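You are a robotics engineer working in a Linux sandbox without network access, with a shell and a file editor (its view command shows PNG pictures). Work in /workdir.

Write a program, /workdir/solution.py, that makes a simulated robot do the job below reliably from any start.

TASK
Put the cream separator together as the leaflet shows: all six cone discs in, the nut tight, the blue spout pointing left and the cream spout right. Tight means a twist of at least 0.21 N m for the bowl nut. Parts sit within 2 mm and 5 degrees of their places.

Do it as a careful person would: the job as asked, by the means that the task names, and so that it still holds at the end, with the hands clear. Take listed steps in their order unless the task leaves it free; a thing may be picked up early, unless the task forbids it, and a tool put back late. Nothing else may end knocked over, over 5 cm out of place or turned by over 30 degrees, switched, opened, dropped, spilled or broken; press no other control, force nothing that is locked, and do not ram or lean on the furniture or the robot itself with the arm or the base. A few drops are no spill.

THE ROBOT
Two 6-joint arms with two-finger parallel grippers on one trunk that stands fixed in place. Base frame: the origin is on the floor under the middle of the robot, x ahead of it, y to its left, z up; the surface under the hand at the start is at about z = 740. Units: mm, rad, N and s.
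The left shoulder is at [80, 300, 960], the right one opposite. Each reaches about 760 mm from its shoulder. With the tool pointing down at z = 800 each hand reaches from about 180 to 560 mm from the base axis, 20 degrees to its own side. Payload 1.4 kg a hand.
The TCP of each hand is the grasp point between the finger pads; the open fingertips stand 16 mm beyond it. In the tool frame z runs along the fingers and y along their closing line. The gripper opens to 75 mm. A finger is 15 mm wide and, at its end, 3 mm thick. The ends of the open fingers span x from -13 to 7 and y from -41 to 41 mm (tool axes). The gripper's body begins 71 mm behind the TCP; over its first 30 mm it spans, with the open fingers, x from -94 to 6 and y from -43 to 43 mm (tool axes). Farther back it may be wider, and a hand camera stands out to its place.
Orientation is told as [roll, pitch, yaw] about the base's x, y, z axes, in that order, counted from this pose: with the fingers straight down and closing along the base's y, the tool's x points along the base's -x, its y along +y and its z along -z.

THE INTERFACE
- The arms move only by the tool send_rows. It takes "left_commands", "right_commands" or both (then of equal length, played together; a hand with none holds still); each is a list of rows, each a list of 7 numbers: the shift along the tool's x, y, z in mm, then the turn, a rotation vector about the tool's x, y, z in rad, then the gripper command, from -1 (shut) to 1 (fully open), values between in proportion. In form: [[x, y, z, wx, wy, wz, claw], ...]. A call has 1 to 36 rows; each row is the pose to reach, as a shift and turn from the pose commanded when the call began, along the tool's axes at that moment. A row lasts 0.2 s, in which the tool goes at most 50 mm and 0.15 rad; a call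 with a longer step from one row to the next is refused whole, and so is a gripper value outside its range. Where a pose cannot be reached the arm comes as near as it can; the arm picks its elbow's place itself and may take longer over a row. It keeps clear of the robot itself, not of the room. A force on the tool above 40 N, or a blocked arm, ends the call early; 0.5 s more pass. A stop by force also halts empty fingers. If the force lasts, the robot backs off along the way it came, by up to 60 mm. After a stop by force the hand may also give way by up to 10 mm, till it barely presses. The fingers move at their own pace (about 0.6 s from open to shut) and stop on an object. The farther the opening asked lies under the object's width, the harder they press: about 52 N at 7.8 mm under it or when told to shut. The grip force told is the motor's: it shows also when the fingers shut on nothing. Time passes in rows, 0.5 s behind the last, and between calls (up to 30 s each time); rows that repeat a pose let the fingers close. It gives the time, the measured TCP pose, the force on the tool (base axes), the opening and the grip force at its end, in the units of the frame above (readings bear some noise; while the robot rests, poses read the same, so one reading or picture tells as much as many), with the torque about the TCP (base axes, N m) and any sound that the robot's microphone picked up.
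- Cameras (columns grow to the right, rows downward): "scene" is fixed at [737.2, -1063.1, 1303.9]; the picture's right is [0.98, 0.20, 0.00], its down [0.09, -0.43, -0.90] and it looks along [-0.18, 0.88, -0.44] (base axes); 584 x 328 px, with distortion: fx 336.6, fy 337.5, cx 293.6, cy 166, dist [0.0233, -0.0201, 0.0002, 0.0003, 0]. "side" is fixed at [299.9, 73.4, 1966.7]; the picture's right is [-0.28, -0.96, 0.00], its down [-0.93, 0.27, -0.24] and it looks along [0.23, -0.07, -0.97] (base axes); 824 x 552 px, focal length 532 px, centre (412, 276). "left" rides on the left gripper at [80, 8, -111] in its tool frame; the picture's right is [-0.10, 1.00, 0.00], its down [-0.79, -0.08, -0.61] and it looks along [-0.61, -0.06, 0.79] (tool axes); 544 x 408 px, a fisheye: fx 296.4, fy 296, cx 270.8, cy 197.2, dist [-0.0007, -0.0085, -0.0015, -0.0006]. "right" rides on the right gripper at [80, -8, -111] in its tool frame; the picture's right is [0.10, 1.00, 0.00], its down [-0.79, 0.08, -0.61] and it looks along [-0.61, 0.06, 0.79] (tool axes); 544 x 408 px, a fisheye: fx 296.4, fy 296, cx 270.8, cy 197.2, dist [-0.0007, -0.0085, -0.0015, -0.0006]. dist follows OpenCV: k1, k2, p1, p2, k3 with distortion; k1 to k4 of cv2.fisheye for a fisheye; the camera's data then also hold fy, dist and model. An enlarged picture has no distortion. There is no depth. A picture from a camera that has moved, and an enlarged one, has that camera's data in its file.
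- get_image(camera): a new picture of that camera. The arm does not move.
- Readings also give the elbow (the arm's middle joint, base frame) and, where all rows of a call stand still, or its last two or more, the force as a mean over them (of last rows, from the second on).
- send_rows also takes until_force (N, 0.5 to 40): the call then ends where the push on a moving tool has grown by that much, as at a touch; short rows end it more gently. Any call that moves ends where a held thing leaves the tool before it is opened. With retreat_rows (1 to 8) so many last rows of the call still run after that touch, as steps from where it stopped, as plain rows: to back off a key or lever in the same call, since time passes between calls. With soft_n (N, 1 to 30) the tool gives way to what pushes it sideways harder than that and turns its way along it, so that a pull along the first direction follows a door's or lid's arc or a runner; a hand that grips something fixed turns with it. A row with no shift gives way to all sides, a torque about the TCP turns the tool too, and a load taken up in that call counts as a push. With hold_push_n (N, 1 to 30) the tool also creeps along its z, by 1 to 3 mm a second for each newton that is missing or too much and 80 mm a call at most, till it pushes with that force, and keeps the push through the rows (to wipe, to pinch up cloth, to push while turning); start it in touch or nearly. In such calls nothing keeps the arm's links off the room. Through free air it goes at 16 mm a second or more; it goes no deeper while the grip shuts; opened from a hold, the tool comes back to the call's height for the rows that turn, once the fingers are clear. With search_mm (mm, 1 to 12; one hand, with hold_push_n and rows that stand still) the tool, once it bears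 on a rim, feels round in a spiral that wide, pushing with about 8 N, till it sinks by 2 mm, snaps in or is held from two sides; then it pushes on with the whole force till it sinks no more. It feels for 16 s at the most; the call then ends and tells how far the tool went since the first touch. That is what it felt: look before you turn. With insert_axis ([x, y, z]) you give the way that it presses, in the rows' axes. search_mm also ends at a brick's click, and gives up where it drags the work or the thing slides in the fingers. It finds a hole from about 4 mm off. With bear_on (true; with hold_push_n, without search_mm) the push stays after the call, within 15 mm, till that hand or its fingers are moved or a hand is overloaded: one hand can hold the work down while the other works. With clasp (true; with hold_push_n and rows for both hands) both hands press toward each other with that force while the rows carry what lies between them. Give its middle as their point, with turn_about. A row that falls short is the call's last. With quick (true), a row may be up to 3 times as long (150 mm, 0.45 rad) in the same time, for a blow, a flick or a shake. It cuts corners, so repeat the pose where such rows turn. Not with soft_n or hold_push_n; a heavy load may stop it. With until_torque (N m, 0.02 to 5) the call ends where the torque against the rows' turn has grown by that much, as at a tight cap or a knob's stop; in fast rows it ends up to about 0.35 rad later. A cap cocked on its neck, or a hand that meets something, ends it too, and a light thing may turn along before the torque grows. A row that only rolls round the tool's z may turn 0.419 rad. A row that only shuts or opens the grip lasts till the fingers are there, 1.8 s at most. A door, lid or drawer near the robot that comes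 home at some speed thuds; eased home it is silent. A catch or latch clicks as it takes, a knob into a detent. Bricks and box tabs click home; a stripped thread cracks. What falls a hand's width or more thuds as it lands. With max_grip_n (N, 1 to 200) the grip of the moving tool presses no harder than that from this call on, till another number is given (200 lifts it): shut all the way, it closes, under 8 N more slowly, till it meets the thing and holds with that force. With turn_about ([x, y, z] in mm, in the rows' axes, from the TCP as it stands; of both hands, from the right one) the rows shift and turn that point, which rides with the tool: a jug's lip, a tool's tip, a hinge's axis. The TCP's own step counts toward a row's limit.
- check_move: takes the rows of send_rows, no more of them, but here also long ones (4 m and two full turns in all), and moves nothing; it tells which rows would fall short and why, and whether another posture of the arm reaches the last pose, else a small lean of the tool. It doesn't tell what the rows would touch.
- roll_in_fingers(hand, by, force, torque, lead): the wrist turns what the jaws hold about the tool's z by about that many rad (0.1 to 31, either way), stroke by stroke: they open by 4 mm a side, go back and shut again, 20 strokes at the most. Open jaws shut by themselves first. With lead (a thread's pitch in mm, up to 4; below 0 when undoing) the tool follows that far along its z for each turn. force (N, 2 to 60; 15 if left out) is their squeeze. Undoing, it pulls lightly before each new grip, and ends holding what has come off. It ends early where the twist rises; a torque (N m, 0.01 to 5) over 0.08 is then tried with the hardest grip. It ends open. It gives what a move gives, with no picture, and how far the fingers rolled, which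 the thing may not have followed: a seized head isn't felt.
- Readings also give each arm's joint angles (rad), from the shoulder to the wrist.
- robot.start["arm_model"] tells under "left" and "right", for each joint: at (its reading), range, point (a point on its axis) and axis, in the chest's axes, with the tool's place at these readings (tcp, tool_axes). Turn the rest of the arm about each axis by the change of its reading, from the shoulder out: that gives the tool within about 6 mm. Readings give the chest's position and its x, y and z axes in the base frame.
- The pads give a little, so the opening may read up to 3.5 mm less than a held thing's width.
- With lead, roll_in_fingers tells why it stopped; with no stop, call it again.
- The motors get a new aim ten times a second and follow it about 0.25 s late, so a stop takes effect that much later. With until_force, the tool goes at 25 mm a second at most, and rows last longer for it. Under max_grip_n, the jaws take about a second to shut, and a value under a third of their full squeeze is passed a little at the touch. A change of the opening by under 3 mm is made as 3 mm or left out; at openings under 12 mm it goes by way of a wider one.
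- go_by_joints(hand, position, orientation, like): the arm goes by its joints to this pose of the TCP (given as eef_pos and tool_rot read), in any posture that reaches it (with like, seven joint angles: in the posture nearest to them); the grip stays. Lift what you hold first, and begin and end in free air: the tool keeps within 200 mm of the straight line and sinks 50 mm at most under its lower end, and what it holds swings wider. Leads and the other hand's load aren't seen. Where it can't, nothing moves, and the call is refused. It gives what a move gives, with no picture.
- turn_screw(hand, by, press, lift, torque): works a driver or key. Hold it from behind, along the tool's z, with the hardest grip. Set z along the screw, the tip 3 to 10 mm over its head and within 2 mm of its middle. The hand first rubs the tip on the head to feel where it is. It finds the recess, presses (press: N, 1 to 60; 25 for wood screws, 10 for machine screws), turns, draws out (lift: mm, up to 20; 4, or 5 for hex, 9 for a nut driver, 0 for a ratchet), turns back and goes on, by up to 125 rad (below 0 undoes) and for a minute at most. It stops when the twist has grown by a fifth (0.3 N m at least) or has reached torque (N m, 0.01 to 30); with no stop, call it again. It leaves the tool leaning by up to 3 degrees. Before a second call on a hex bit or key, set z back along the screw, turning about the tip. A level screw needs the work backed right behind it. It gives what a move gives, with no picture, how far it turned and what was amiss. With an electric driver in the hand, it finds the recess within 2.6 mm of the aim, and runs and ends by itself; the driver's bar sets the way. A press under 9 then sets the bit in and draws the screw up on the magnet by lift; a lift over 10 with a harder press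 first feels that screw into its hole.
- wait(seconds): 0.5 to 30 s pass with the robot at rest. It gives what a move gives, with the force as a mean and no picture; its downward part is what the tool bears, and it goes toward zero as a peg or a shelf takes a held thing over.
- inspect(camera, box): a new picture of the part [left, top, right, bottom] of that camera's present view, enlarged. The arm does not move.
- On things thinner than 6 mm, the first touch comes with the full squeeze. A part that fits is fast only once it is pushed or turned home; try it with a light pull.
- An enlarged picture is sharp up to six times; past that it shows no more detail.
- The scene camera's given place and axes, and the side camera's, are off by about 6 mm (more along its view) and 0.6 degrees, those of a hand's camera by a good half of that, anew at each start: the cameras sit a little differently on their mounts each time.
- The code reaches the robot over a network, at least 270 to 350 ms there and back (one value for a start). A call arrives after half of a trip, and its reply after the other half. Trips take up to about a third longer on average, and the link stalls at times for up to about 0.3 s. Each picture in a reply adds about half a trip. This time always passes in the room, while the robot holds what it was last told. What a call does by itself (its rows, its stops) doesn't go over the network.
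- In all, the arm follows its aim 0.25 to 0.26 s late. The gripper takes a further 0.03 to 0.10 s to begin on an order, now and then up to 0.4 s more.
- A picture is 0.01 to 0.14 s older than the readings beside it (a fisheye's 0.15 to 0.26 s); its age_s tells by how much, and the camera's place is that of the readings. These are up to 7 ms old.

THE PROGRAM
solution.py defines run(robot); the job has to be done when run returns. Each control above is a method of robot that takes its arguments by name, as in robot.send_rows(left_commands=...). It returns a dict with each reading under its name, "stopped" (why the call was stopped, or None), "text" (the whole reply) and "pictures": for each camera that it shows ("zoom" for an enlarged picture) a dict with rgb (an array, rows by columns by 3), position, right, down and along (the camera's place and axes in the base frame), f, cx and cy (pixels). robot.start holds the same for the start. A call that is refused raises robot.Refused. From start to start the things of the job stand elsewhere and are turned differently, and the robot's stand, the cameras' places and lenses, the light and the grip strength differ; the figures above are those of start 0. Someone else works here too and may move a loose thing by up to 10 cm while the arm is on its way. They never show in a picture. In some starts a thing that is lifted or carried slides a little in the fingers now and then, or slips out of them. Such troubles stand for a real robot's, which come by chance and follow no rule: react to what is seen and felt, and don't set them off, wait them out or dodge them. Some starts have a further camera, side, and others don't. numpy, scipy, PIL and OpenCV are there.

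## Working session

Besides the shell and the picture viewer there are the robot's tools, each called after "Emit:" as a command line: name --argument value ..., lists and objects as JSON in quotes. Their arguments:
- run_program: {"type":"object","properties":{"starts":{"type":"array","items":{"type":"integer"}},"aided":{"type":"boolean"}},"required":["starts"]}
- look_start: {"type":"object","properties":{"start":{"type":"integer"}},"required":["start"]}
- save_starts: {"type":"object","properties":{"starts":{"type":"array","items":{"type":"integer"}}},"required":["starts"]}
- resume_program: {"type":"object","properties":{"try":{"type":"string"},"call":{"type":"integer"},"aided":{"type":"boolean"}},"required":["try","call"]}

Start 0 reads:
clock: 0.0
left_eef_pos: [395.8, 301.6, 884.8]
left_tool_rot: [0.005, 0.006, -0.002]
left_ft_force: [-0.7, 0.3, 0.1]
left_ft_torque: [0.01, -0.04, 0.03]
left_grip_width: 74.9
left_gripper_force: 0.1
left_joint angles: [-0.002, 0.468, 0.0, 1.628, 1.052, 1.576, -0.003]
left_elbow: [198.9, 300.1, 1196.1]
right_eef_pos: [396.9, -299.0, 883.8]
right_tool_rot: [0.014, 0.0, 0.0]
right_ft_force: [-0.8, 0.2, -0.5]
right_ft_torque: [0.02, -0.03, -0.01]
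right_grip_width: 74.9
right_gripper_force: 0.0
right_joint angles: [-0.003, 0.468, 0.0, 1.632, 1.042, 1.557, -0.003]
right_elbow: [198.9, -299.8, 1196.0]
chest position: [-0.1, 0.1, 960.0]
chest axes: [[1.0, 0.0, 0.0], [0.0, 1.0, 0.0], [0.0, 0.0, 1.0]]
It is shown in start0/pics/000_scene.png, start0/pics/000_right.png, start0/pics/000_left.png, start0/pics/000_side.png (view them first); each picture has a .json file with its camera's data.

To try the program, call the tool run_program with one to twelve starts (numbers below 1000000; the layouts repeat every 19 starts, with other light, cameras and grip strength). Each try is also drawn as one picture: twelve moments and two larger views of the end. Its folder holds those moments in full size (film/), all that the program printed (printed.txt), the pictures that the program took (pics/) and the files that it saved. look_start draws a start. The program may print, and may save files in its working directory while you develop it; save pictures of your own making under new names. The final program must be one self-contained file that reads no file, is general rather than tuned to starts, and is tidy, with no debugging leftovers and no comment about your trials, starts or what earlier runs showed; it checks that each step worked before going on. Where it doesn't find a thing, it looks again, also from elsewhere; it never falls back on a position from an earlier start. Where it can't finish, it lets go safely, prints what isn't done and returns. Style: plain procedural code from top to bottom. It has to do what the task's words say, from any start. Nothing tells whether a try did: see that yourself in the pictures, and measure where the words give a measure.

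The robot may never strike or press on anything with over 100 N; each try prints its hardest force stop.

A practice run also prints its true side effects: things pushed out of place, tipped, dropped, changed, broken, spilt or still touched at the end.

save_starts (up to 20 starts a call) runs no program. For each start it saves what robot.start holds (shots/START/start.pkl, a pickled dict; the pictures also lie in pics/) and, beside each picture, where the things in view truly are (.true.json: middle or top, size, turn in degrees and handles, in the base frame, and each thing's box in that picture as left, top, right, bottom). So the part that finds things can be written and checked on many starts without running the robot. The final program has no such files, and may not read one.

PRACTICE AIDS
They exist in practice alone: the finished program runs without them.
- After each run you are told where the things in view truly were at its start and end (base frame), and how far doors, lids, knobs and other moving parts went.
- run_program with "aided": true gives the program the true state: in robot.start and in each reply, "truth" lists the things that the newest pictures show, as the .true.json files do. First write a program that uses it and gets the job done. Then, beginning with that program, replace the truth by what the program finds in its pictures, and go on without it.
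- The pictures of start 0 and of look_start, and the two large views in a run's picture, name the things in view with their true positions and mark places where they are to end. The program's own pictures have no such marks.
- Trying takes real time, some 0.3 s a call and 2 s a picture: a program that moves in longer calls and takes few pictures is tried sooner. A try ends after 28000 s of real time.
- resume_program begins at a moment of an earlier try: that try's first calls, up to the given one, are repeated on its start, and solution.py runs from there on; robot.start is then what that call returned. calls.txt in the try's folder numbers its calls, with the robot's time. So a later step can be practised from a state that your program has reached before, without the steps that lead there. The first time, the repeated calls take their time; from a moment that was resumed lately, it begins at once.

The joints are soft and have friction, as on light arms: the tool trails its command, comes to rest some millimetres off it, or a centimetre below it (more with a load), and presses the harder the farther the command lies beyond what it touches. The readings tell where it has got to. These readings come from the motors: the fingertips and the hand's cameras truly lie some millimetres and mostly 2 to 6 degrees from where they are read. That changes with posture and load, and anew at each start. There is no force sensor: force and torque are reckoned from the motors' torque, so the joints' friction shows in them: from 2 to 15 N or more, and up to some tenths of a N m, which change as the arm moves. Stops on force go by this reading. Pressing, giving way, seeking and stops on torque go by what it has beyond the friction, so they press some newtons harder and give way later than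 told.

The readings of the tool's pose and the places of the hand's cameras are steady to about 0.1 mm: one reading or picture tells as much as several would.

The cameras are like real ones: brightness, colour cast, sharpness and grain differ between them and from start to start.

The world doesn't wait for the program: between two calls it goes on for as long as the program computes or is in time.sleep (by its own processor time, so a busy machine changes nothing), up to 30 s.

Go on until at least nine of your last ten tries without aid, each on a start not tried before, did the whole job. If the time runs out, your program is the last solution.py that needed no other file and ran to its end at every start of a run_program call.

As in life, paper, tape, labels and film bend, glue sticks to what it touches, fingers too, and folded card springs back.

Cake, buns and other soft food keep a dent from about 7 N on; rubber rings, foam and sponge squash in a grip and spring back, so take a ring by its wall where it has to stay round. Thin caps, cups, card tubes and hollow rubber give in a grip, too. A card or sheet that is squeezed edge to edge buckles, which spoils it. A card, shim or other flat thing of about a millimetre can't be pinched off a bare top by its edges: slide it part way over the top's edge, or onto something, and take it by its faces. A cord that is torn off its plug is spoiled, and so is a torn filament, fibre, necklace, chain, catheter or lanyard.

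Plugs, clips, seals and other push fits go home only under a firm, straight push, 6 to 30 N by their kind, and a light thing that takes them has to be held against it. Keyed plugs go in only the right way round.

```bash
cd /workdir; ls -laR . | head -60; nproc; free -g; python3 -c "import numpy, scipy, cv2, PIL; print(numpy.__version__, scipy.__version__, cv2.__version__, PIL.__version__)"; python3 --version
```

```text
.:
total 16
drwxr-xr-x  4 agent agent 4096 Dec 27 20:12 .
drwxr-xr-x 22 root  root  4096 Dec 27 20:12 ..
drwxr-xr-x  2 agent agent 4096 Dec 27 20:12 pics
drwxr-xr-x  3 agent agent 4096 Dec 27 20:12 start0

./pics:
total 8
drwxr-xr-x 2 agent agent 4096 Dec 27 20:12 .
drwxr-xr-x 4 agent agent 4096 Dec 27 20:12 ..

./start0:
total 12
drwxr-xr-x 3 agent agent 4096 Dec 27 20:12 .
drwxr-xr-x 4 agent agent 4096 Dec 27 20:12 ..
drwxr-xr-x 2 agent agent 4096 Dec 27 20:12 pics

./start0/pics:
total 1668
drwxr-xr-x 2 agent agent   4096 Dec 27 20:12 .
drwxr-xr-x 3 agent agent   4096 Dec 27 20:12 ..
-rw-r--r-- 1 agent agent    275 Jan  1  1970 000_left.json
-rw-r--r-- 1 agent agent 338349 Jan  1  1970 000_left.png
-rw-r--r-- 1 agent agent    274 Jan  1  1970 000_right.json
-rw-r--r-- 1 agent agent 332280 Jan  1  1970 000_right.png
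-rw-r--r-- 1 agent agent    275 Jan  1  1970 000_scene.json
-rw-r--r-- 1 agent agent 298707 Jan  1  1970 000_scene.png
-rw-r--r-- 1 agent agent    194 Jan  1  1970 000_side.json
-rw-r--r-- 1 agent agent 705324 Jan  1  1970 000_side.png
2
               total        used        free      shared  buff/cache   available
Mem:               3           0           3           0           0           3
Swap:              0           0           0
2.3.5 1.16.1 4.12.0 12.3.0
Python 3.13.15
```

View /workdir/start0/pics/000_scene.png

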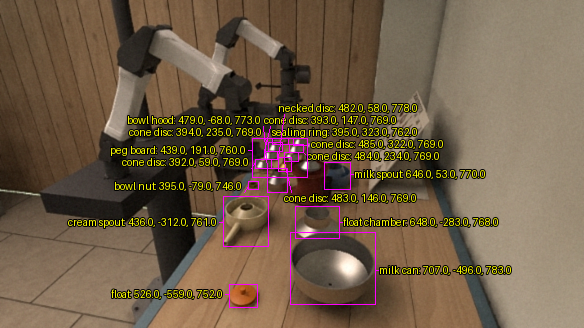

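View /workdir/start0/pics/000_side.png

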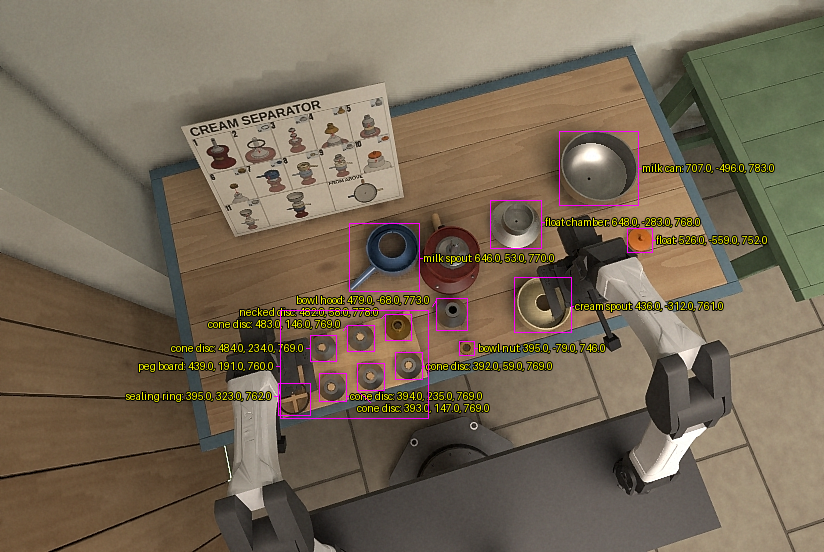

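View /workdir/start0/pics/000_left.png

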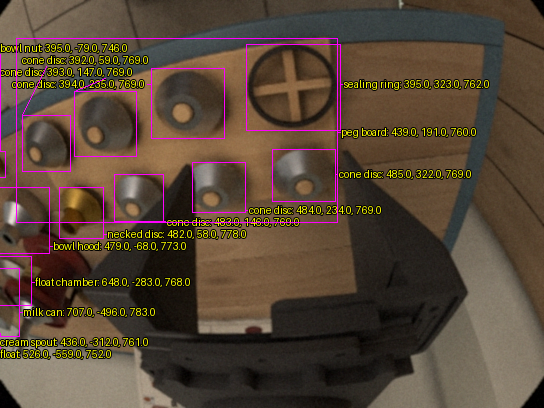

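View /workdir/start0/pics/000_right.png

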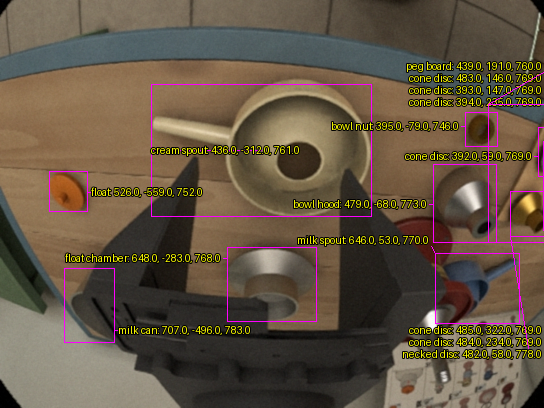

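Emit:
save_starts --starts '[0,1,2,3,4,5,6,7,8,9,10,11,12,13,14,15,16,17,18]'

```text
shots/0: start.pkl, pics/000_scene.true.json, pics/000_right.true.json, pics/000_left.true.json, pics/000_side.true.json
shots/1: start.pkl, pics/000_scene.true.json, pics/000_right.true.json, pics/000_left.true.json, pics/000_side.true.json
shots/2: start.pkl, pics/000_scene.true.json, pics/000_right.true.json, pics/000_left.true.json, pics/000_side.true.json
shots/3: start.pkl, pics/000_scene.true.json, pics/000_right.true.json, pics/000_left.true.json, pics/000_side.true.json
shots/4: start.pkl, pics/000_scene.true.json, pics/000_right.true.json, pics/000_left.true.json, pics/000_side.true.json
shots/5: start.pkl, pics/000_scene.true.json, pics/000_right.true.json, pics/000_left.true.json, pics/000_side.true.json
shots/6: start.pkl, pics/000_scene.true.json, pics/000_right.true.json, pics/000_left.true.json, pics/000_side.true.json
shots/7: start.pkl, pics/000_scene.true.json, pics/000_right.true.json, pics/000_left.true.json, pics/000_side.true.json
shots/8: start.pkl, pics/000_scene.true.json, pics/000_right.true.json, pics/000_left.true.json, pics/000_side.true.json
shots/9: start.pkl, pics/000_scene.true.json, pics/000_right.true.json, pics/000_left.true.json, pics/000_side.true.json
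shots/10: start.pkl, pics/000_scene.true.json, pics/000_right.true.json, pics/000_left.true.json, pics/000_side.true.json
shots/11: start.pkl, pics/000_scene.true.json, pics/000_right.true.json, pics/000_left.true.json, pics/000_side.true.json
shots/12: start.pkl, pics/000_scene.true.json, pics/000_right.true.json, pics/000_left.true.json, pics/000_side.true.json
shots/13: start.pkl, pics/000_scene.true.json, pics/000_right.true.json, pics/000_left.true.json, pics/000_side.true.json
shots/14: start.pkl, pics/000_scene.true.json, pics/000_right.true.json, pics/000_left.true.json, pics/000_side.true.json
shots/15: start.pkl, pics/000_scene.true.json, pics/000_right.true.json, pics/000_left.true.json, pics/000_side.true.json
shots/16: start.pkl, pics/000_scene.true.json, pics/000_right.true.json, pics/000_left.true.json, pics/000_side.true.json
shots/17: start.pkl, pics/000_scene.true.json, pics/000_right.true.json, pics/000_left.true.json, pics/000_side.true.json
shots/18: start.pkl, pics/000_scene.true.json, pics/000_right.true.json, pics/000_left.true.json, pics/000_side.true.json
```

```bash
cd /workdir; for f in start0/pics/*.json; do echo $f; cat $f; echo; done
```

```text
start0/pics/000_left.json
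{"position": [314.9, 307.5, 996.2], "right": [0.0987, 0.9951, 0.0047], "down": [0.7904, -0.0813, 0.6072], "along": [0.6046, -0.0562, -0.7946], "f": 296.4, "cx": 270.8, "cy": 197.2, "fy": 296.0, "dist": [-0.0007, -0.0085, -0.0015, -0.0006], "model": "fisheye", "age_s": 0.201}
start0/pics/000_right.json
{"position": [315.3, -308.7, 994.5], "right": [-0.0983, 0.995, 0.0131], "down": [0.7865, 0.0696, 0.6136], "along": [0.6097, 0.0707, -0.7895], "f": 296.4, "cx": 270.8, "cy": 197.2, "fy": 296.0, "dist": [-0.0007, -0.0085, -0.0015, -0.0006], "model": "fisheye", "age_s": 0.197}
start0/pics/000_scene.json
{"position": [737.2, -1063.1, 1303.9], "right": [0.9789, 0.2042, 0.0], "down": [0.0894, -0.4285, -0.8991], "along": [-0.1836, 0.8802, -0.4377], "f": 336.6, "cx": 293.6, "cy": 166.0, "fy": 337.5, "dist": [0.0233, -0.0201, 0.0002, 0.0003, 0], "model": "radial", "age_s": 0.033}
start0/pics/000_side.json
{"position": [299.9, 73.4, 1966.7], "right": [-0.2783, -0.9605, 0.0], "down": [-0.9325, 0.2702, -0.2395], "along": [0.23, -0.0666, -0.9709], "f": 532.2, "cx": 412.0, "cy": 276.0, "age_s": 0.018}
```

```bash
cd /workdir; ls -R shots/0 shots/1; cat shots/0/pics/000_side.true.json; echo; python3 -c "
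import pickle
s=pickle.load(open('shots/0/start.pkl','rb'))
for k,v in s.items():
    if k=='pictures':
        for c,p in v.items():
            print(c,{a:(b.shape if a=='rgb' else b) for a,b in p.items()})
    else: print(k,':',v)
"
```

```text
shots/0:
pics
start.pkl

shots/0/pics:
000_left.json
000_left.png
000_left.true.json
000_right.json
000_right.png
000_right.true.json
000_scene.json
000_scene.png
000_scene.true.json
000_side.json
000_side.png
000_side.true.json

shots/1:
pics
start.pkl

shots/1/pics:
000_left.json
000_left.png
000_left.true.json
000_right.json
000_right.png
000_right.true.json
000_scene.json
000_scene.png
000_scene.true.json
000_side.json
000_side.png
000_side.true.json
{"time_s": 0.0, "things": [{"name": "sealing ring", "centre": [395.0, 323.0, 762.0], "size": [72.0, 72.0, 4.0], "yaw": -91.0, "tilt": 0, "foot_top_z": [760.0, 764.0], "box": [278, 383, 310, 415]}, {"name": "cone disc", "centre": [394.0, 235.0, 769.0], "size": [60.0, 60.0, 18.0], "yaw": -91.0, "tilt": 0, "foot_top_z": [760.0, 778.0], "box": [319, 373, 346, 401]}, {"name": "cone disc", "centre": [393.0, 147.0, 769.0], "size": [60.0, 60.0, 18.0], "yaw": -91.0, "tilt": 0, "foot_top_z": [760.0, 778.0], "box": [357, 363, 384, 390]}, {"name": "cone disc", "centre": [392.0, 59.0, 769.0], "size": [60.0, 60.0, 18.0], "yaw": -91.0, "tilt": 0, "foot_top_z": [760.0, 778.0], "box": [395, 352, 422, 379]}, {"name": "cone disc", "centre": [485.0, 322.0, 769.0], "size": [60.0, 60.0, 18.0], "yaw": -91.0, "tilt": 0, "foot_top_z": [760.0, 778.0]}, {"name": "cone disc", "centre": [484.0, 234.0, 769.0], "size": [60.0, 60.0, 18.0], "yaw": -91.0, "tilt": 0, "foot_top_z": [760.0, 778.0], "box": [310, 335, 336, 361]}, {"name": "cone disc", "centre": [483.0, 146.0, 769.0], "size": [60.0, 60.0, 18.0], "yaw":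 -91.0, "tilt": 0, "foot_top_z": [760.0, 778.0], "box": [347, 325, 374, 351]}, {"name": "necked disc", "centre": [482.0, 58.0, 778.0], "size": [60.0, 60.0, 36.0], "yaw": -91.0, "tilt": 0, "foot_top_z": [760.0, 796.0], "box": [385, 314, 411, 340]}, {"name": "bowl hood", "centre": [479.0, -68.0, 773.0], "size": [70.0, 70.0, 67.0], "yaw": -83.0, "tilt": 0, "foot_top_z": [740.0, 807.0], "box": [436, 298, 467, 330]}, {"name": "milk spout", "centre": [646.0, 53.0, 770.0], "size": [197.0, 123.0, 60.0], "yaw": 117.0, "tilt": 0, "foot_top_z": [740.0, 800.0], "box": [349, 223, 419, 291]}, {"name": "cream spout", "centre": [436.0, -312.0, 761.0], "size": [197.0, 123.0, 42.0], "yaw": -96.0, "tilt": 0, "foot_top_z": [740.0, 782.0], "box": [514, 277, 571, 332]}, {"name": "float chamber", "centre": [648.0, -283.0, 768.0], "size": [123.0, 123.0, 56.0], "yaw": 103.0, "tilt": 0, "foot_top_z": [740.0, 796.0], "box": [490, 200, 541, 248]}, {"name": "float", "centre": [526.0, -559.0, 752.0], "size": [58.0, 58.0, 25.0], "yaw": -35.0, "tilt": 0, "foot_top_z": [740.0, 765.0], "box": [627, 228, 652, 252]}, {"name": "milk can", "centre": [707.0, -496.0, 783.0], "size": [176.0, 176.0, 86.0], "yaw": -154.0, "tilt": 0, "foot_top_z": [740.0, 826.0], "box": [559, 131, 638, 205]}, {"name": "bowl nut", "centre": [395.0, -79.0, 746.0], "size": [30.0, 30.0, 12.0], "yaw": -22.0, "tilt": 0, "foot_top_z": [740.0, 752.0], "box": [459, 341, 474, 355]}, {"name": "peg board", "centre": [439.0, 191.0, 760.0], "size": [336.0, 160.0, 41.0], "yaw": -91.0, "tilt": 0, "foot_top_z": [740.0, 781.0], "box": [280, 310, 428, 418]}]}
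stopped : None
text : clock: 0.0
left_eef_pos: [395.8, 301.6, 884.8]
left_tool_rot: [0.005, 0.006, -0.002]
left_ft_force: [-0.7, 0.3, 0.1]
left_ft_torque: [0.01, -0.04, 0.03]
left_grip_width: 74.9
left_gripper_force: 0.1
left_joint angles: [-0.002, 0.468, 0.0, 1.628, 1.052, 1.576, -0.003]
left_elbow: [198.9, 300.1, 1196.1]
right_eef_pos: [396.9, -299.0, 883.8]
right_tool_rot: [0.014, 0.0, 0.0]
right_ft_force: [-0.8, 0.2, -0.5]
right_ft_torque: [0.02, -0.03, -0.01]
right_grip_width: 74.9
right_gripper_force: 0.0
right_joint angles: [-0.003, 0.468, 0.0, 1.632, 1.042, 1.557, -0.003]
right_elbow: [198.9, -299.8, 1196.0]
chest position: [-0.1, 0.1, 960.0]
chest axes: [[1.0, 0.0, 0.0], [0.0, 1.0, 0.0], [0.0, 0.0, 1.0]]
clock : 0.0
left_eef_pos : [395.8, 301.6, 884.8]
left_tool_rot : [0.005, 0.006, -0.002]
left_ft_force : [-0.7, 0.3, 0.1]
left_ft_torque : [0.01, -0.04, 0.03]
left_grip_width : 74.9
left_gripper_force : 0.1
left_joint angles : [-0.002, 0.468, 0.0, 1.628, 1.052, 1.576, -0.003]
left_elbow : [198.9, 300.1, 1196.1]
right_eef_pos : [396.9, -299.0, 883.8]
right_tool_rot : [0.014, 0.0, 0.0]
right_ft_force : [-0.8, 0.2, -0.5]
right_ft_torque : [0.02, -0.03, -0.01]
right_grip_width : 74.9
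right_gripper_force : 0.0
right_joint angles : [-0.003, 0.468, 0.0, 1.632, 1.042, 1.557, -0.003]
right_elbow : [198.9, -299.8, 1196.0]
chest position : [-0.1, 0.1, 960.0]
chest axes : [[1.0, 0.0, 0.0], [0.0, 1.0, 0.0], [0.0, 0.0, 1.0]]
scene {'position': array([  737.2, -1063.1,  1303.9]), 'right': array([0.9789, 0.2042, 0.    ]), 'down': array([ 0.0894, -0.4285, -0.8991]), 'along': array([-0.1836,  0.8802, -0.4377]), 'f': 336.6, 'cx': 293.6, 'cy': 166.0, 'fy': 337.5, 'dist': array([ 0.0233, -0.0201,  0.0002,  0.0003,  0.    ]), 'model': 'radial', 'age_s': 0.033, 'rgb': (328, 584, 3)}
right {'position': array([ 315.3, -308.7,  994.5]), 'right': array([-0.0983,  0.995 ,  0.0131]), 'down': array([0.7865, 0.0696, 0.6136]), 'along': array([ 0.6097,  0.0707, -0.7895]), 'f': 296.4, 'cx': 270.8, 'cy': 197.2, 'fy': 296.0, 'dist': array([-0.0007, -0.0085, -0.0015, -0.0006]), 'model': 'fisheye', 'age_s': 0.197, 'rgb': (408, 544, 3)}
left {'position': array([314.9, 307.5, 996.2]), 'right': array([0.0987, 0.9951, 0.0047]), 'down': array([ 0.7904, -0.0813,  0.6072]), 'along': array([ 0.6046, -0.0562, -0.7946]), 'f': 296.4, 'cx': 270.8, 'cy': 197.2, 'fy': 296.0, 'dist': array([-0.0007, -0.0085, -0.0015, -0.0006]), 'model': 'fisheye', 'age_s': 0.201, 'rgb': (408, 544, 3)}
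side {'position': array([ 299.9,   73.4, 1966.7]), 'right': array([-0.2783, -0.9605,  0.    ]), 'down': array([-0.9325,  0.2702, -0.2395]), 'along': array([ 0.23  , -0.0666, -0.9709]), 'f': 532.2, 'cx': 412.0, 'cy': 276.0, 'age_s': 0.018, 'rgb': (552, 824, 3)}
arm_model : {'left': {'at': [-0.0014, 0.46705, 0.0, 1.62787, 1.05208, 1.57621, -0.00367], 'range': [[-2.58309, 3.01942], [-1.53589, 2.05949], [0.0, 0.0], [0.03491, 3.05433], [-1.53589, 1.53589], [0.03491, 3.10669], [-2.05949, 2.05949]], 'point': [[60.0, 300.0, -40.9], [80.0, 300.0, 0.0], [80.0, 300.0, 0.0], [198.9, 300.2, 235.7], [441.0, 300.5, 165.1], [480.1, 300.6, 90.9], [440.4, 300.7, 55.8]], 'axis': [[0.0, 0.0, -1.0], [-0.0014, 1.0, 0.0], [0.0, 0.0, 0.0], [-0.0014, 1.0, 0.0], [-0.0014, 1.0, 0.0], [1.0, 0.0014, -0.0054], [0.0054, -0.0055, 1.0]], 'slides': [False, False, False, False, False, False, False], 'tcp': [395.7, 301.6, -75.0], 'tool_axes': [[-1.0, 0.0022, 0.0054], [0.0023, 1.0, 0.0055], [-0.0054, 0.0055, -1.0]]}, 'right': {'at': [-0.00349, 0.46705, 0.0, 1.63153, 1.04231, 1.55771, -0.00367], 'range': [[-2.58309, 3.01942], [-1.53589, 2.05949], [0.0, 0.0], [0.03491, 3.05433], [-1.53589, 1.53589], [0.03491, 3.10669], [-2.05949, 2.05949]], 'point': [[60.0, -300.0, -40.9], [80.0, -300.0, 0.0], [80.0, -300.0, 0.0], [198.9, -300.5, 235.7], [440.7, -301.3, 164.2], [480.3, -301.4, 90.2], [440.8, -300.8, 54.9]], 'axis': [[0.0, 0.0, 1.0], [0.0034, 1.0, 0.0], [0.0, 0.0, 0.0], [0.0034, 1.0, 0.0], [0.0034, 1.0, 0.0], [-1.0, 0.0034, -0.0008], [0.0009, 0.0132, -0.9999]], 'slides': [False, False, False, False, False, False, False], 'tcp': [396.9, -299.1, -76.1], 'tool_axes': [[-1.0, -0.0002, -0.0009], [-0.0002, 0.9999, 0.0132], [0.0009, 0.0132, -0.9999]]}}
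```

```bash
cd /workdir; cat > /tmp/a.py <<'E'
import pickle, json, glob, numpy as np
from PIL import Image
ims=[]
for s in range(19):
    st=pickle.load(open(f'shots/{s}/start.pkl','rb'))
    print('START',s,[k for k in st.keys() if isinstance(st[k],dict) and 'rgb' in st[k]], st['left_eef_pos'], st['right_eef_pos'], st['chest position'], 'scene',st['scene']['position'], st['scene']['f'], st['scene']['rgb'].shape, 'side', st['side']['position'], st['side']['f'], st['left']['f'])
    seen={}
    for f in glob.glob(f'shots/{s}/pics/*.true.json'):
        for t in json.load(open(f))['things']:
            seen[(t['name'],tuple(t['centre']))]=t
    print('   ', '; '.join(f"{t['name']} {[int(c) for c in t['centre']]} {t['yaw']:.0f} {[int(c) for c in t['size']]}" for k,t in sorted(seen.items()) if t['name'] not in('cone disc',)))
E
python3 /tmp/a.py
```

```text
Traceback (most recent call last):
  File "/tmp/a.py", line 6, in <module>
    print('START',s,[k for k in st.keys() if isinstance(st[k],dict) and 'rgb' in st[k]], st['left_eef_pos'], st['right_eef_pos'], st['chest position'], 'scene',st['scene']['position'], st['scene']['f'], st['scene']['rgb'].shape, 'side', st['side']['position'], st['side']['f'], st['left']['f'])
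                                                                                                                                                                ~~^^^^^^^^^
KeyError: 'scene'
```

```bash
cd /workdir; cat > /tmp/a.py <<'E'
import pickle, json, glob, numpy as np
from PIL import Image
ims=[]
for s in range(19):
    st=pickle.load(open(f'shots/{s}/start.pkl','rb'))
    P=st['pictures']
    print('START',s,list(P), st['left_eef_pos'], st['right_eef_pos'], st['chest position'], 'scene',P['scene']['position'], P['scene']['f'], P['scene']['rgb'].shape, 'side', P['side']['position'], P['side']['f'], P['left']['f'])
    seen={}
    for f in glob.glob(f'shots/{s}/pics/*.true.json'):
        for t in json.load(open(f))['things']:
            seen[(t['name'],tuple(t['centre']))]=t
    print('   ', '; '.join(f"{t['name']} {[int(c) for c in t['centre']]} {t['yaw']:.0f}" for k,t in sorted(seen.items()) if t['name'] not in('cone disc',)))
    print('   ', {t['name']:t['size'] for t in seen.values()} if s<3 else '')
E
python3 /tmp/a.py
```

```text
START 0 ['scene', 'right', 'left', 'side'] [395.8, 301.6, 884.8] [396.9, -299.0, 883.8] [-0.1, 0.1, 960.0] scene [  737.2 -1063.1  1303.9] 336.6 (328, 584, 3) side [ 299.9   73.4 1966.7] 532.2 296.4
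    bowl hood [479, -68, 773] -83; bowl nut [395, -79, 746] -22; cream spout [436, -312, 761] -96; float [526, -559, 752] -35; float chamber [648, -283, 768] 103; milk can [707, -496, 783] -154; milk spout [646, 53, 770] 117; necked disc [482, 58, 778] -91; peg board [439, 191, 760] -91; sealing ring [395, 323, 762] -91
    {'sealing ring': [72.0, 72.0, 4.0], 'cone disc': [60.0, 60.0, 18.0], 'necked disc': [60.0, 60.0, 36.0], 'bowl hood': [70.0, 70.0, 67.0], 'milk spout': [197.0, 123.0, 60.0], 'cream spout': [197.0, 123.0, 42.0], 'float chamber': [123.0, 123.0, 56.0], 'float': [58.0, 58.0, 25.0], 'milk can': [176.0, 176.0, 86.0], 'bowl nut': [30.0, 30.0, 12.0], 'peg board': [336.0, 160.0, 41.0]}
START 1 ['scene', 'right', 'left', 'side'] [397.7, 300.3, 884.3] [398.6, -299.5, 883.7] [0.1, -0.3, 960.0] scene [  687.2 -1068.1  1399.1] 345.0 (328, 584, 3) side [ 151.5  341.4 1818.1] 724.8 296.4
    bowl hood [502, -100, 773] -138; bowl nut [409, -176, 746] -9; cream spout [554, -289, 761] -96; float [515, -559, 752] 7; float chamber [805, -247, 768] 73; milk can [701, -527, 783] 81; milk spout [705, 67, 770] 84; necked disc [541, 29, 778] -96; peg board [510, 165, 760] -96; sealing ring [478, 301, 762] -96
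    {'sealing ring': [72.0, 72.0, 4.0], 'cone disc': [60.0, 60.0, 18.0], 'necked disc': [60.0, 60.0, 36.0], 'bowl hood': [70.0, 70.0, 67.0], 'milk spout': [197.0, 123.0, 60.0], 'cream spout': [197.0, 123.0, 42.0], 'float chamber': [123.0, 123.0, 56.0], 'float': [58.0, 58.0, 25.0], 'milk can': [176.0, 176.0, 86.0], 'bowl nut': [30.0, 30.0, 12.0], 'peg board': [336.0, 160.0, 41.0]}
START 2 ['scene', 'right', 'left', 'side'] [397.5, 300.7, 883.5] [397.0, -300.6, 883.6] [-0.0, -0.0, 960.1] scene [  623.8 -1402.9  1472. ] 437.3 (328, 584, 3) side [ 249.3 -100.4 1972.9] 758.3 296.4
    bowl hood [751, -243, 773] 122; bowl nut [471, -50, 746] 95; cream spout [448, -285, 761] -79; float [488, -573, 752] 53; float chamber [621, -296, 768] -87; milk can [680, -534, 783] 73; milk spout [670, 162, 770] -93; necked disc [525, 81, 778] -93; peg board [486, 215, 760] -93; sealing ring [446, 349, 762] -93
    {'sealing ring': [72.0, 72.0, 4.0], 'cone disc': [60.0, 60.0, 18.0], 'necked disc': [60.0, 60.0, 36.0], 'bowl hood': [70.0, 70.0, 67.0], 'milk spout': [197.0, 123.0, 60.0], 'cream spout': [197.0, 123.0, 42.0], 'float chamber': [123.0, 123.0, 56.0], 'float': [58.0, 58.0, 25.0], 'milk can': [176.0, 176.0, 86.0], 'bowl nut': [30.0, 30.0, 12.0], 'peg board': [336.0, 160.0, 41.0]}
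START 3 ['scene', 'right', 'left', 'side'] [397.6, 302.2, 883.8] [395.8, -301.6, 883.8] [0.0, -0.1, 960.1] scene [  592.  -1031.9  1251.2] 383.0 (328, 584, 3) side [  73.3  683.5 1663.3] 602.6 296.4
    bowl hood [747, 32, 773] -108; bowl nut [437, 22, 746] -150; cream spout [495, -137, 761] -97; float [461, -381, 752] -82; float chamber [711, -96, 768] -179; milk can [661, -392, 783] 113; milk spout [642, 317, 770] 87; necked disc [518, 106, 778] -86; peg board [463, 234, 760] -86; sealing ring [409, 363, 762] -86
    
START 4 ['scene', 'right', 'left', 'side'] [397.3, 300.7, 883.9] [396.4, -300.5, 884.0] [-0.0, 0.0, 960.1] scene [   64.  -1657.   1643.7] 437.3 (328, 584, 3) side [ 758.8 -762.3 1701.9] 499.2 296.4
    bowl hood [491, -130, 773] -84; bowl nut [457, -43, 746] 161; cream spout [426, -286, 761] -89; float [504, -440, 752] 87; float chamber [696, -210, 768] -132; milk can [799, -486, 783] 53; milk spout [659, 141, 770] -84; necked disc [494, 56, 778] -97; peg board [465, 192, 760] -97; sealing ring [437, 328, 762] -97
    
START 5 ['scene', 'right', 'left', 'side'] [397.2, 300.3, 883.0] [397.6, -298.1, 883.4] [-0.1, -0.1, 960.0] scene [  638.9 -1032.3  1143.6] 371.8 (328, 584, 3) side [ 244.3 -705.3 1703.4] 560.8 296.4
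    bowl hood [481, 13, 773] -174; bowl nut [413, -66, 746] -48; cream spout [541, -225, 761] -65; float [488, -451, 752] -83; float chamber [773, -49, 768] 61; milk can [709, -452, 783] 178; milk spout [680, 236, 770] 121; necked disc [517, 198, 778] -91; peg board [474, 331, 760] -91; sealing ring [432, 464, 762] -91
    
START 6 ['scene', 'right', 'left', 'side'] [396.4, 300.8, 886.3] [397.2, -301.9, 883.6] [-0.1, 0.0, 959.9] scene [  624.4 -1117.8  1298.9] 346.1 (328, 584, 3) side [  84.8 -572.5 1851.2] 544.8 296.4
    bowl hood [477, -69, 773] 94; bowl nut [365, -55, 746] 119; cream spout [442, -340, 761] -99; float [486, -566, 752] 114; float chamber [695, -235, 768] 6; milk can [656, -449, 783] -93; milk spout [689, 189, 770] 93; necked disc [516, 72, 778] -97; peg board [487, 208, 760] -97; sealing ring [458, 345, 762] -97
    
START 7 ['scene', 'right', 'left', 'side'] [393.5, 302.2, 890.8] [395.3, -300.5, 884.0] [-0.1, -0.0, 960.1] scene [ 911.1 -939.8 1382.4] 351.8 (328, 584, 3) side [  70.  -863.9 2003.6] 758.3 296.4
    bowl hood [491, -71, 773] 93; bowl nut [421, -34, 746] -98; cream spout [490, -244, 761] -77; float [457, -412, 752] -147; float chamber [713, -163, 768] 143; milk can [730, -448, 783] 102; milk spout [719, 139, 770] -21; necked disc [532, 73, 778] -92; peg board [491, 206, 760] -92; sealing ring [450, 340, 762] -92
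    
START 8 ['scene', 'right', 'left', 'side'] [397.7, 299.6, 883.8] [396.8, -302.5, 883.9] [-0.1, 0.1, 959.9] scene [  686.9 -1157.4  1175.2] 389.1 (328, 584, 3) side [ -68.9 -806.4 2063.3] 758.3 296.4
    bowl hood [612, 9, 773] -109; bowl nut [482, -33, 746] 37; cream spout [517, -260, 761] -97; float [440, -553, 752] -94; float chamber [794, -229, 768] -105; milk can [700, -530, 783] -60; milk spout [642, 215, 770] 105; necked disc [501, 58, 778] -89; peg board [453, 189, 760] -89; sealing ring [404, 320, 762] -89
    
START 9 ['scene', 'right', 'left', 'side'] [395.1, 299.8, 888.1] [397.3, -300.5, 883.8] [0.1, 0.2, 960.1] scene [ 905.3 -968.7 1401.4] 386.5 (328, 584, 3) side [ 250.3 -982.  1493.5] 557.4 296.4
    bowl hood [598, 24, 773] -72; bowl nut [450, -63, 746] -160; cream spout [481, -276, 761] 14; float [420, -548, 752] -175; float chamber [772, -156, 768] -9; milk can [616, -484, 783] -86; milk spout [646, 247, 770] 72; necked disc [487, 59, 778] -92; peg board [445, 192, 760] -92; sealing ring [404, 325, 762] -92
    
START 10 ['scene', 'right', 'left', 'side'] [398.4, 300.1, 883.1] [396.3, -300.2, 883.9] [-0.1, 0.0, 960.1] scene [ 889.2 -908.  1238.1] 360.0 (328, 584, 3) side [  82.4 -575.7 1689.4] 630.0 296.4
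    bowl hood [503, 70, 773] 68; bowl nut [419, 37, 746] 126; cream spout [537, -179, 761] 88; float [557, -413, 752] -176; float chamber [765, -99, 768] -141; milk can [762, -344, 783] 96; milk spout [684, 337, 770] 96; necked disc [548, 197, 778] -90; peg board [502, 329, 760] -90; sealing ring [456, 461, 762] -90
    
START 11 ['scene', 'right', 'left', 'side'] [395.6, 302.3, 885.4] [397.4, -299.3, 883.8] [-0.1, -0.0, 960.3] scene [  763.1 -1070.3  1312.3] 355.0 (328, 584, 3) side [ 126.2 -255.4 1969.3] 758.3 296.4
    bowl hood [751, -44, 773] -176; bowl nut [425, -55, 746] -134; cream spout [437, -280, 761] -89; float [486, -553, 752] -176; float chamber [706, -243, 768] -47; milk can [678, -501, 783] 140; milk spout [644, 142, 770] 95; necked disc [496, 72, 778] -95; peg board [462, 208, 760] -95; sealing ring [428, 343, 762] -95
    
START 12 ['scene', 'right', 'left', 'side'] [396.5, 299.5, 884.0] [393.1, -299.7, 884.1] [-0.1, 0.1, 960.0] scene [  702.8 -1071.4  1285.1] 341.4 (328, 584, 3) side [ 252.4 -636.6 1838.2] 510.1 296.4
    bowl hood [534, -31, 773] 47; bowl nut [448, -149, 746] 48; cream spout [499, -287, 761] -92; float [522, -534, 752] 151; float chamber [787, -141, 768] 139; milk can [745, -393, 783] 37; milk spout [711, 224, 770] -100; necked disc [542, 113, 778] -89; peg board [494, 244, 760] -89; sealing ring [445, 375, 762] -89
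    
START 13 ['scene', 'right', 'left', 'side'] [397.1, 300.6, 883.6] [397.1, -301.2, 883.7] [0.1, -0.2, 960.0] scene [  832.4 -1326.2  1214.1] 437.3 (328, 584, 3) side [  42.9  695.4 2043.4] 758.3 296.4
    bowl hood [524, 94, 773] 72; bowl nut [574, -1, 746] -18; cream spout [485, -105, 761] -175; float [517, -268, 752] 162; float chamber [679, -119, 768] -9; milk can [751, -413, 783] 18; milk spout [691, 263, 770] 89; necked disc [553, 199, 778] -87; peg board [500, 328, 760] -87; sealing ring [448, 458, 762] -87
    
START 14 ['scene', 'right', 'left', 'side'] [397.5, 299.2, 884.1] [399.5, -300.0, 883.5] [-0.0, 0.0, 960.0] scene [  836.4 -1063.8  1402.6] 369.5 (328, 584, 3) side [ -21.8 -548.  1858. ] 640.8 296.4
    bowl hood [490, -63, 773] -156; bowl nut [483, -146, 746] -9; cream spout [461, -297, 761] -95; float [366, -479, 752] -73; float chamber [653, -261, 768] 20; milk can [586, -554, 783] 12; milk spout [640, 56, 770] -89; necked disc [499, 71, 778] -88; peg board [449, 202, 760] -88; sealing ring [399, 332, 762] -88
    
START 15 ['scene', 'right', 'left', 'side'] [397.4, 300.5, 884.2] [398.0, -300.5, 883.9] [0.2, 0.1, 960.3] scene [ 911.9 -868.5 1318.8] 341.5 (328, 584, 3) side [-364.2 -929.6 2155.3] 758.3 296.4
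    bowl hood [467, -4, 773] -101; bowl nut [529, -99, 746] -150; cream spout [500, -237, 761] -90; float [478, -410, 752] -14; float chamber [706, -194, 768] 79; milk can [744, -400, 783] 98; milk spout [704, 206, 770] -108; necked disc [548, 93, 778] -93; peg board [509, 227, 760] -93; sealing ring [471, 361, 762] -93
    
START 16 ['scene', 'right', 'left', 'side'] [396.9, 297.8, 883.8] [396.8, -299.7, 884.0] [-0.0, 0.0, 959.9] scene [  -61.8 -1358.1  1275.5] 437.3 (328, 584, 3) side [ 722.2  432.8 1800.3] 551.8 296.4
    bowl hood [504, -50, 773] -74; bowl nut [418, -70, 746] -66; cream spout [499, -261, 761] -88; float [523, -422, 752] 68; float chamber [687, -230, 768] 79; milk can [713, -546, 783] 29; milk spout [703, 119, 770] -74; necked disc [548, 51, 778] -90; peg board [504, 183, 760] -90; sealing ring [460, 315, 762] -90
    
START 17 ['scene', 'right', 'left', 'side'] [396.7, 300.7, 883.9] [399.2, -300.6, 883.8] [-0.2, -0.1, 960.1] scene [   17.2 -1512.7  1243.1] 437.3 (328, 584, 3) side [ 208.6  -17.4 1954.6] 539.6 296.4
    bowl hood [461, -180, 773] 29; bowl nut [367, -161, 746] -71; cream spout [484, -338, 761] -159; float [411, -522, 752] -177; float chamber [728, -409, 768] 84; milk can [583, -658, 783] 157; milk spout [656, 102, 770] 98; necked disc [513, -36, 778] -91; peg board [471, 97, 760] -91; sealing ring [429, 230, 762] -91
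    
START 18 ['scene', 'right', 'left', 'side'] [392.9, 299.7, 891.1] [398.9, -299.8, 883.9] [-0.1, 0.2, 959.8] scene [  839.2 -1376.3  1433.6] 437.3 (328, 584, 3) side [ -17.7 -749.6 2113.9] 750.9 296.4
    bowl hood [487, -72, 773] -28; bowl nut [480, -169, 746] 69; cream spout [425, -314, 761] -92; float [430, -468, 752] 76; float chamber [739, -239, 768] -20; milk can [721, -487, 783] -80; milk spout [660, 46, 770] -87; necked disc [532, 84, 778] -84; peg board [474, 211, 760] -84; sealing ring [416, 337, 762] -84
    
```

```bash
cd /workdir; cat > solution.py <<'E'
def run(robot):
    for box in ([180,80,410,240],[185,110,265,180],[245,100,325,170],[305,90,395,160],[200,160,290,240],[255,150,345,225],[315,140,405,210],[410,200,500,300],[340,215,430,295],[480,190,560,260],[545,120,655,215],[270,310,360,420],[350,300,480,400],[500,265,590,340],[610,215,670,265]):
        r=robot.inspect(camera='side',box=box)
        z=r['pictures']['zoom']
        print(box,{k:(v.shape if k=='rgb' else v) for k,v in z.items()})
    print(r['text'])
    print([k for k in dir(robot) if not k.startswith('_')])
    for box in ([270,140,360,210],[210,180,290,260],[280,190,390,310],[240,130,320,200]):
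        r=robot.inspect(camera='scene',box=box)
E

```

```text
(no output)
```

Emit:
run_program --starts '[0]' --aided true

```text
start 0: the program ran to its end; ended at 10 s after 19 calls; force stops 0; side effects: none; picture: runs/002_start0/film.png
truly, at the start (base frame, mm): sealing ring middle [395.0, 323.0, 762.0], turned -91.0 degrees; cone disc middle [394.0, 235.0, 769.0], turned -91.0 degrees; cone disc middle [393.0, 147.0, 769.0], turned -91.0 degrees; cone disc middle [392.0, 59.0, 769.0], turned -91.0 degrees; cone disc middle [485.0, 322.0, 769.0], turned -91.0 degrees; cone disc middle [484.0, 234.0, 769.0], turned -91.0 degrees; cone disc middle [483.0, 146.0, 769.0], turned -91.0 degrees; necked disc middle [482.0, 58.0, 778.0], turned -91.0 degrees; bowl hood middle [479.0, -68.0, 773.0], turned -83.0 degrees; milk spout middle [646.0, 53.0, 770.0], turned 117.0 degrees; cream spout middle [436.0, -312.0, 761.0], turned -96.0 degrees; float chamber middle [648.0, -283.0, 768.0], turned 103.0 degrees; float middle [526.0, -559.0, 752.0], turned -35.0 degrees; milk can middle [707.0, -496.0, 783.0], turned -154.0 degrees; bowl nut middle [395.0, -79.0, 746.0], turned -22.0 degrees; peg board middle [439.0, 191.0, 760.0], turned -91.0 degrees
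truly, at the end (base frame, mm): sealing ring middle [395.0, 323.0, 762.0], turned -91.0 degrees; cone disc middle [394.0, 235.0, 769.0], turned -91.0 degrees; cone disc middle [393.0, 147.0, 769.0], turned -91.0 degrees; cone disc middle [392.0, 59.0, 769.0], turned -91.0 degrees; cone disc middle [485.0, 322.0, 769.0], turned -91.0 degrees; cone disc middle [484.0, 234.0, 769.0], turned -91.0 degrees; cone disc middle [483.0, 146.0, 769.0], turned -91.0 degrees; necked disc middle [482.0, 58.0, 778.0], turned -91.0 degrees; bowl hood middle [479.0, -68.0, 773.0], turned -83.0 degrees; milk spout middle [646.0, 53.0, 770.0], turned 117.0 degrees; cream spout middle [436.0, -312.0, 761.0], turned -96.0 degrees; float chamber middle [648.0, -283.0, 768.0], turned 103.0 degrees; float middle [526.0, -559.0, 752.0], turned -35.0 degrees; milk can middle [707.0, -496.0, 783.0], turned -154.0 degrees; bowl nut middle [395.0, -79.0, 746.0], turned -22.0 degrees; peg board middle [439.0, 191.0, 760.0], turned -91.0 degrees
 array([-0.2783, -0.9605,  0.    ]), 'down': array([-0.9325,  0.2702, -0.2395]), 'along': array([ 0.23  , -0.0666, -0.9709]), 'f': 4196.7, 'cx': 822.1, 'cy': 1072.5, 'age_s': 0.039, 'rgb': (552, 824, 3)}
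[410, 200, 500, 300] {'position': array([ 299.9,   73.4, 1966.7]), 'right': array([-0.2783, -0.9605,  0.    ]), 'down': array([-0.9325,  0.2702, -0.2395]), 'along': array([ 0.23  , -0.0666, -0.9709]), 'f': 2937.7, 'cx': 174.6, 'cy': 419.5, 'age_s': 0.04, 'rgb': (552, 824, 3)}
[340, 215, 430, 295] {'position': array([ 299.9,   73.4, 1966.7]), 'right': array([-0.2783, -0.9605,  0.    ]), 'down': array([-0.9325,  0.2702, -0.2395]), 'along': array([ 0.23  , -0.0666, -0.9709]), 'f': 3672.1, 'cx': 598.3, 'cy': 420.9, 'age_s': 0.032, 'rgb': (552, 824, 3)}
[480, 190, 560, 260] {'position': array([ 299.9,   73.4, 1966.7]), 'right': array([-0.2783, -0.9605,  0.    ]), 'down': array([-0.9325,  0.2702, -0.2395]), 'along': array([ 0.23  , -0.0666, -0.9709]), 'f': 4196.7, 'cx': -439.7, 'cy': 678.2, 'age_s': 0.02, 'rgb': (552, 824, 3)}
[545, 120, 655, 215] {'position': array([ 299.9,   73.4, 1966.7]), 'right': array([-0.2783, -0.9605,  0.    ]), 'down': array([-0.9325,  0.2702, -0.2395]), 'along': array([ 0.23  , -0.0666, -0.9709]), 'f': 3092.3, 'cx': -680.4, 'cy': 906.4, 'age_s': 0.034, 'rgb': (552, 824, 3)}
[270, 310, 360, 420] {'position': array([ 299.9,   73.4, 1966.7]), 'right': array([-0.2783, -0.9605,  0.    ]), 'down': array([-0.9325,  0.2702, -0.2395]), 'along': array([ 0.23  , -0.0666, -0.9709]), 'f': 2670.7, 'cx': 898.8, 'cy': -170.6, 'age_s': 0.035, 'rgb': (552, 824, 3)}
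[350, 300, 480, 400] {'position': array([ 299.9,   73.4, 1966.7]), 'right': array([-0.2783, -0.9605,  0.    ]), 'down': array([-0.9325,  0.2702, -0.2395]), 'along': array([ 0.23  , -0.0666, -0.9709]), 'f': 2937.7, 'cx': 395.4, 'cy': -132.5, 'age_s': 0.027, 'rgb': (552, 824, 3)}
[500, 265, 590, 340] {'position': array([ 299.9,   73.4, 1966.7]), 'right': array([-0.2783, -0.9605,  0.    ]), 'down': array([-0.9325,  0.2702, -0.2395]), 'along': array([ 0.23  , -0.0666, -0.9709]), 'f': 3917.0, 'cx': -566.9, 'cy': 81.0, 'age_s': 0.038, 'rgb': (552, 824, 3)}
[610, 215, 670, 265] {'position': array([ 299.9,   73.4, 1966.7]), 'right': array([-0.2783, -0.9605,  0.    ]), 'down': array([-0.9325,  0.2702, -0.2395]), 'along': array([ 0.23  , -0.0666, -0.9709]), 'f': 5875.4, 'cx': -2105.1, 'cy': 673.4, 'age_s': 0.029, 'rgb': (552, 824, 3)}
11.04 times; it has an f, cx and cy of its own
['Refused', 'start']
```

```bash
cd /workdir; ls runs/002_start0 runs/002_start0/pics; cat runs/002_start0/calls.txt | head; tail -30 runs/002_start0/printed.txt | cut -c1-300 | tail -8
```

```text
runs/002_start0:
calls.txt
film
film.png
pics
printed.txt
solution.py

runs/002_start0/pics:
000_left.json
000_left.png
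000_right.json
000_right.png
000_scene.json
000_scene.png
000_side.json
000_side.png
001_zoom.json
001_zoom.png
002_zoom.json
002_zoom.png
003_zoom.json
003_zoom.png
004_zoom.json
004_zoom.png
005_zoom.json
005_zoom.png
006_zoom.json
006_zoom.png
007_zoom.json
007_zoom.png
008_zoom.json
008_zoom.png
009_zoom.json
009_zoom.png
010_zoom.json
010_zoom.png
011_zoom.json
011_zoom.png
013_zoom.json
013_zoom.png
014_zoom.json
014_zoom.png
015_zoom.json
015_zoom.png
016_zoom.json
016_zoom.png
017_zoom.json
017_zoom.png
018_zoom.json
018_zoom.png
019_zoom.json
019_zoom.png
020_zoom.json
020_zoom.png
1 0.2 s inspect
2 0.9 s inspect
3 1.3 s inspect
4 1.8 s inspect
5 2.3 s inspect
6 2.8 s inspect
7 3.3 s inspect
8 3.8 s inspect
9 4.3 s inspect
10 4.8 s inspect
[480, 190, 560, 260] {'position': array([ 299.9,   73.4, 1966.7]), 'right': array([-0.2783, -0.9605,  0.    ]), 'down': array([-0.9325,  0.2702, -0.2395]), 'along': array([ 0.23  , -0.0666, -0.9709]), 'f': 4196.7, 'cx': -439.7, 'cy': 678.2, 'age_s': 0.02, 'rgb': (552, 824, 3)}
[545, 120, 655, 215] {'position': array([ 299.9,   73.4, 1966.7]), 'right': array([-0.2783, -0.9605,  0.    ]), 'down': array([-0.9325,  0.2702, -0.2395]), 'along': array([ 0.23  , -0.0666, -0.9709]), 'f': 3092.3, 'cx': -680.4, 'cy': 906.4, 'age_s': 0.034, 'rgb': (552, 824, 3)}
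[270, 310, 360, 420] {'position': array([ 299.9,   73.4, 1966.7]), 'right': array([-0.2783, -0.9605,  0.    ]), 'down': array([-0.9325,  0.2702, -0.2395]), 'along': array([ 0.23  , -0.0666, -0.9709]), 'f': 2670.7, 'cx': 898.8, 'cy': -170.6, 'age_s': 0.035, 'rgb': (552, 824, 3)}
[350, 300, 480, 400] {'position': array([ 299.9,   73.4, 1966.7]), 'right': array([-0.2783, -0.9605,  0.    ]), 'down': array([-0.9325,  0.2702, -0.2395]), 'along': array([ 0.23  , -0.0666, -0.9709]), 'f': 2937.7, 'cx': 395.4, 'cy': -132.5, 'age_s': 0.027, 'rgb': (552, 824, 3)}
[500, 265, 590, 340] {'position': array([ 299.9,   73.4, 1966.7]), 'right': array([-0.2783, -0.9605,  0.    ]), 'down': array([-0.9325,  0.2702, -0.2395]), 'along': array([ 0.23  , -0.0666, -0.9709]), 'f': 3917.0, 'cx': -566.9, 'cy': 81.0, 'age_s': 0.038, 'rgb': (552, 824, 3)}
[610, 215, 670, 265] {'position': array([ 299.9,   73.4, 1966.7]), 'right': array([-0.2783, -0.9605,  0.    ]), 'down': array([-0.9325,  0.2702, -0.2395]), 'along': array([ 0.23  , -0.0666, -0.9709]), 'f': 5875.4, 'cx': -2105.1, 'cy': 673.4, 'age_s': 0.029, 'rgb': (552, 824, 3)}
11.04 times; it has an f, cx and cy of its own
['Refused', 'start']
```

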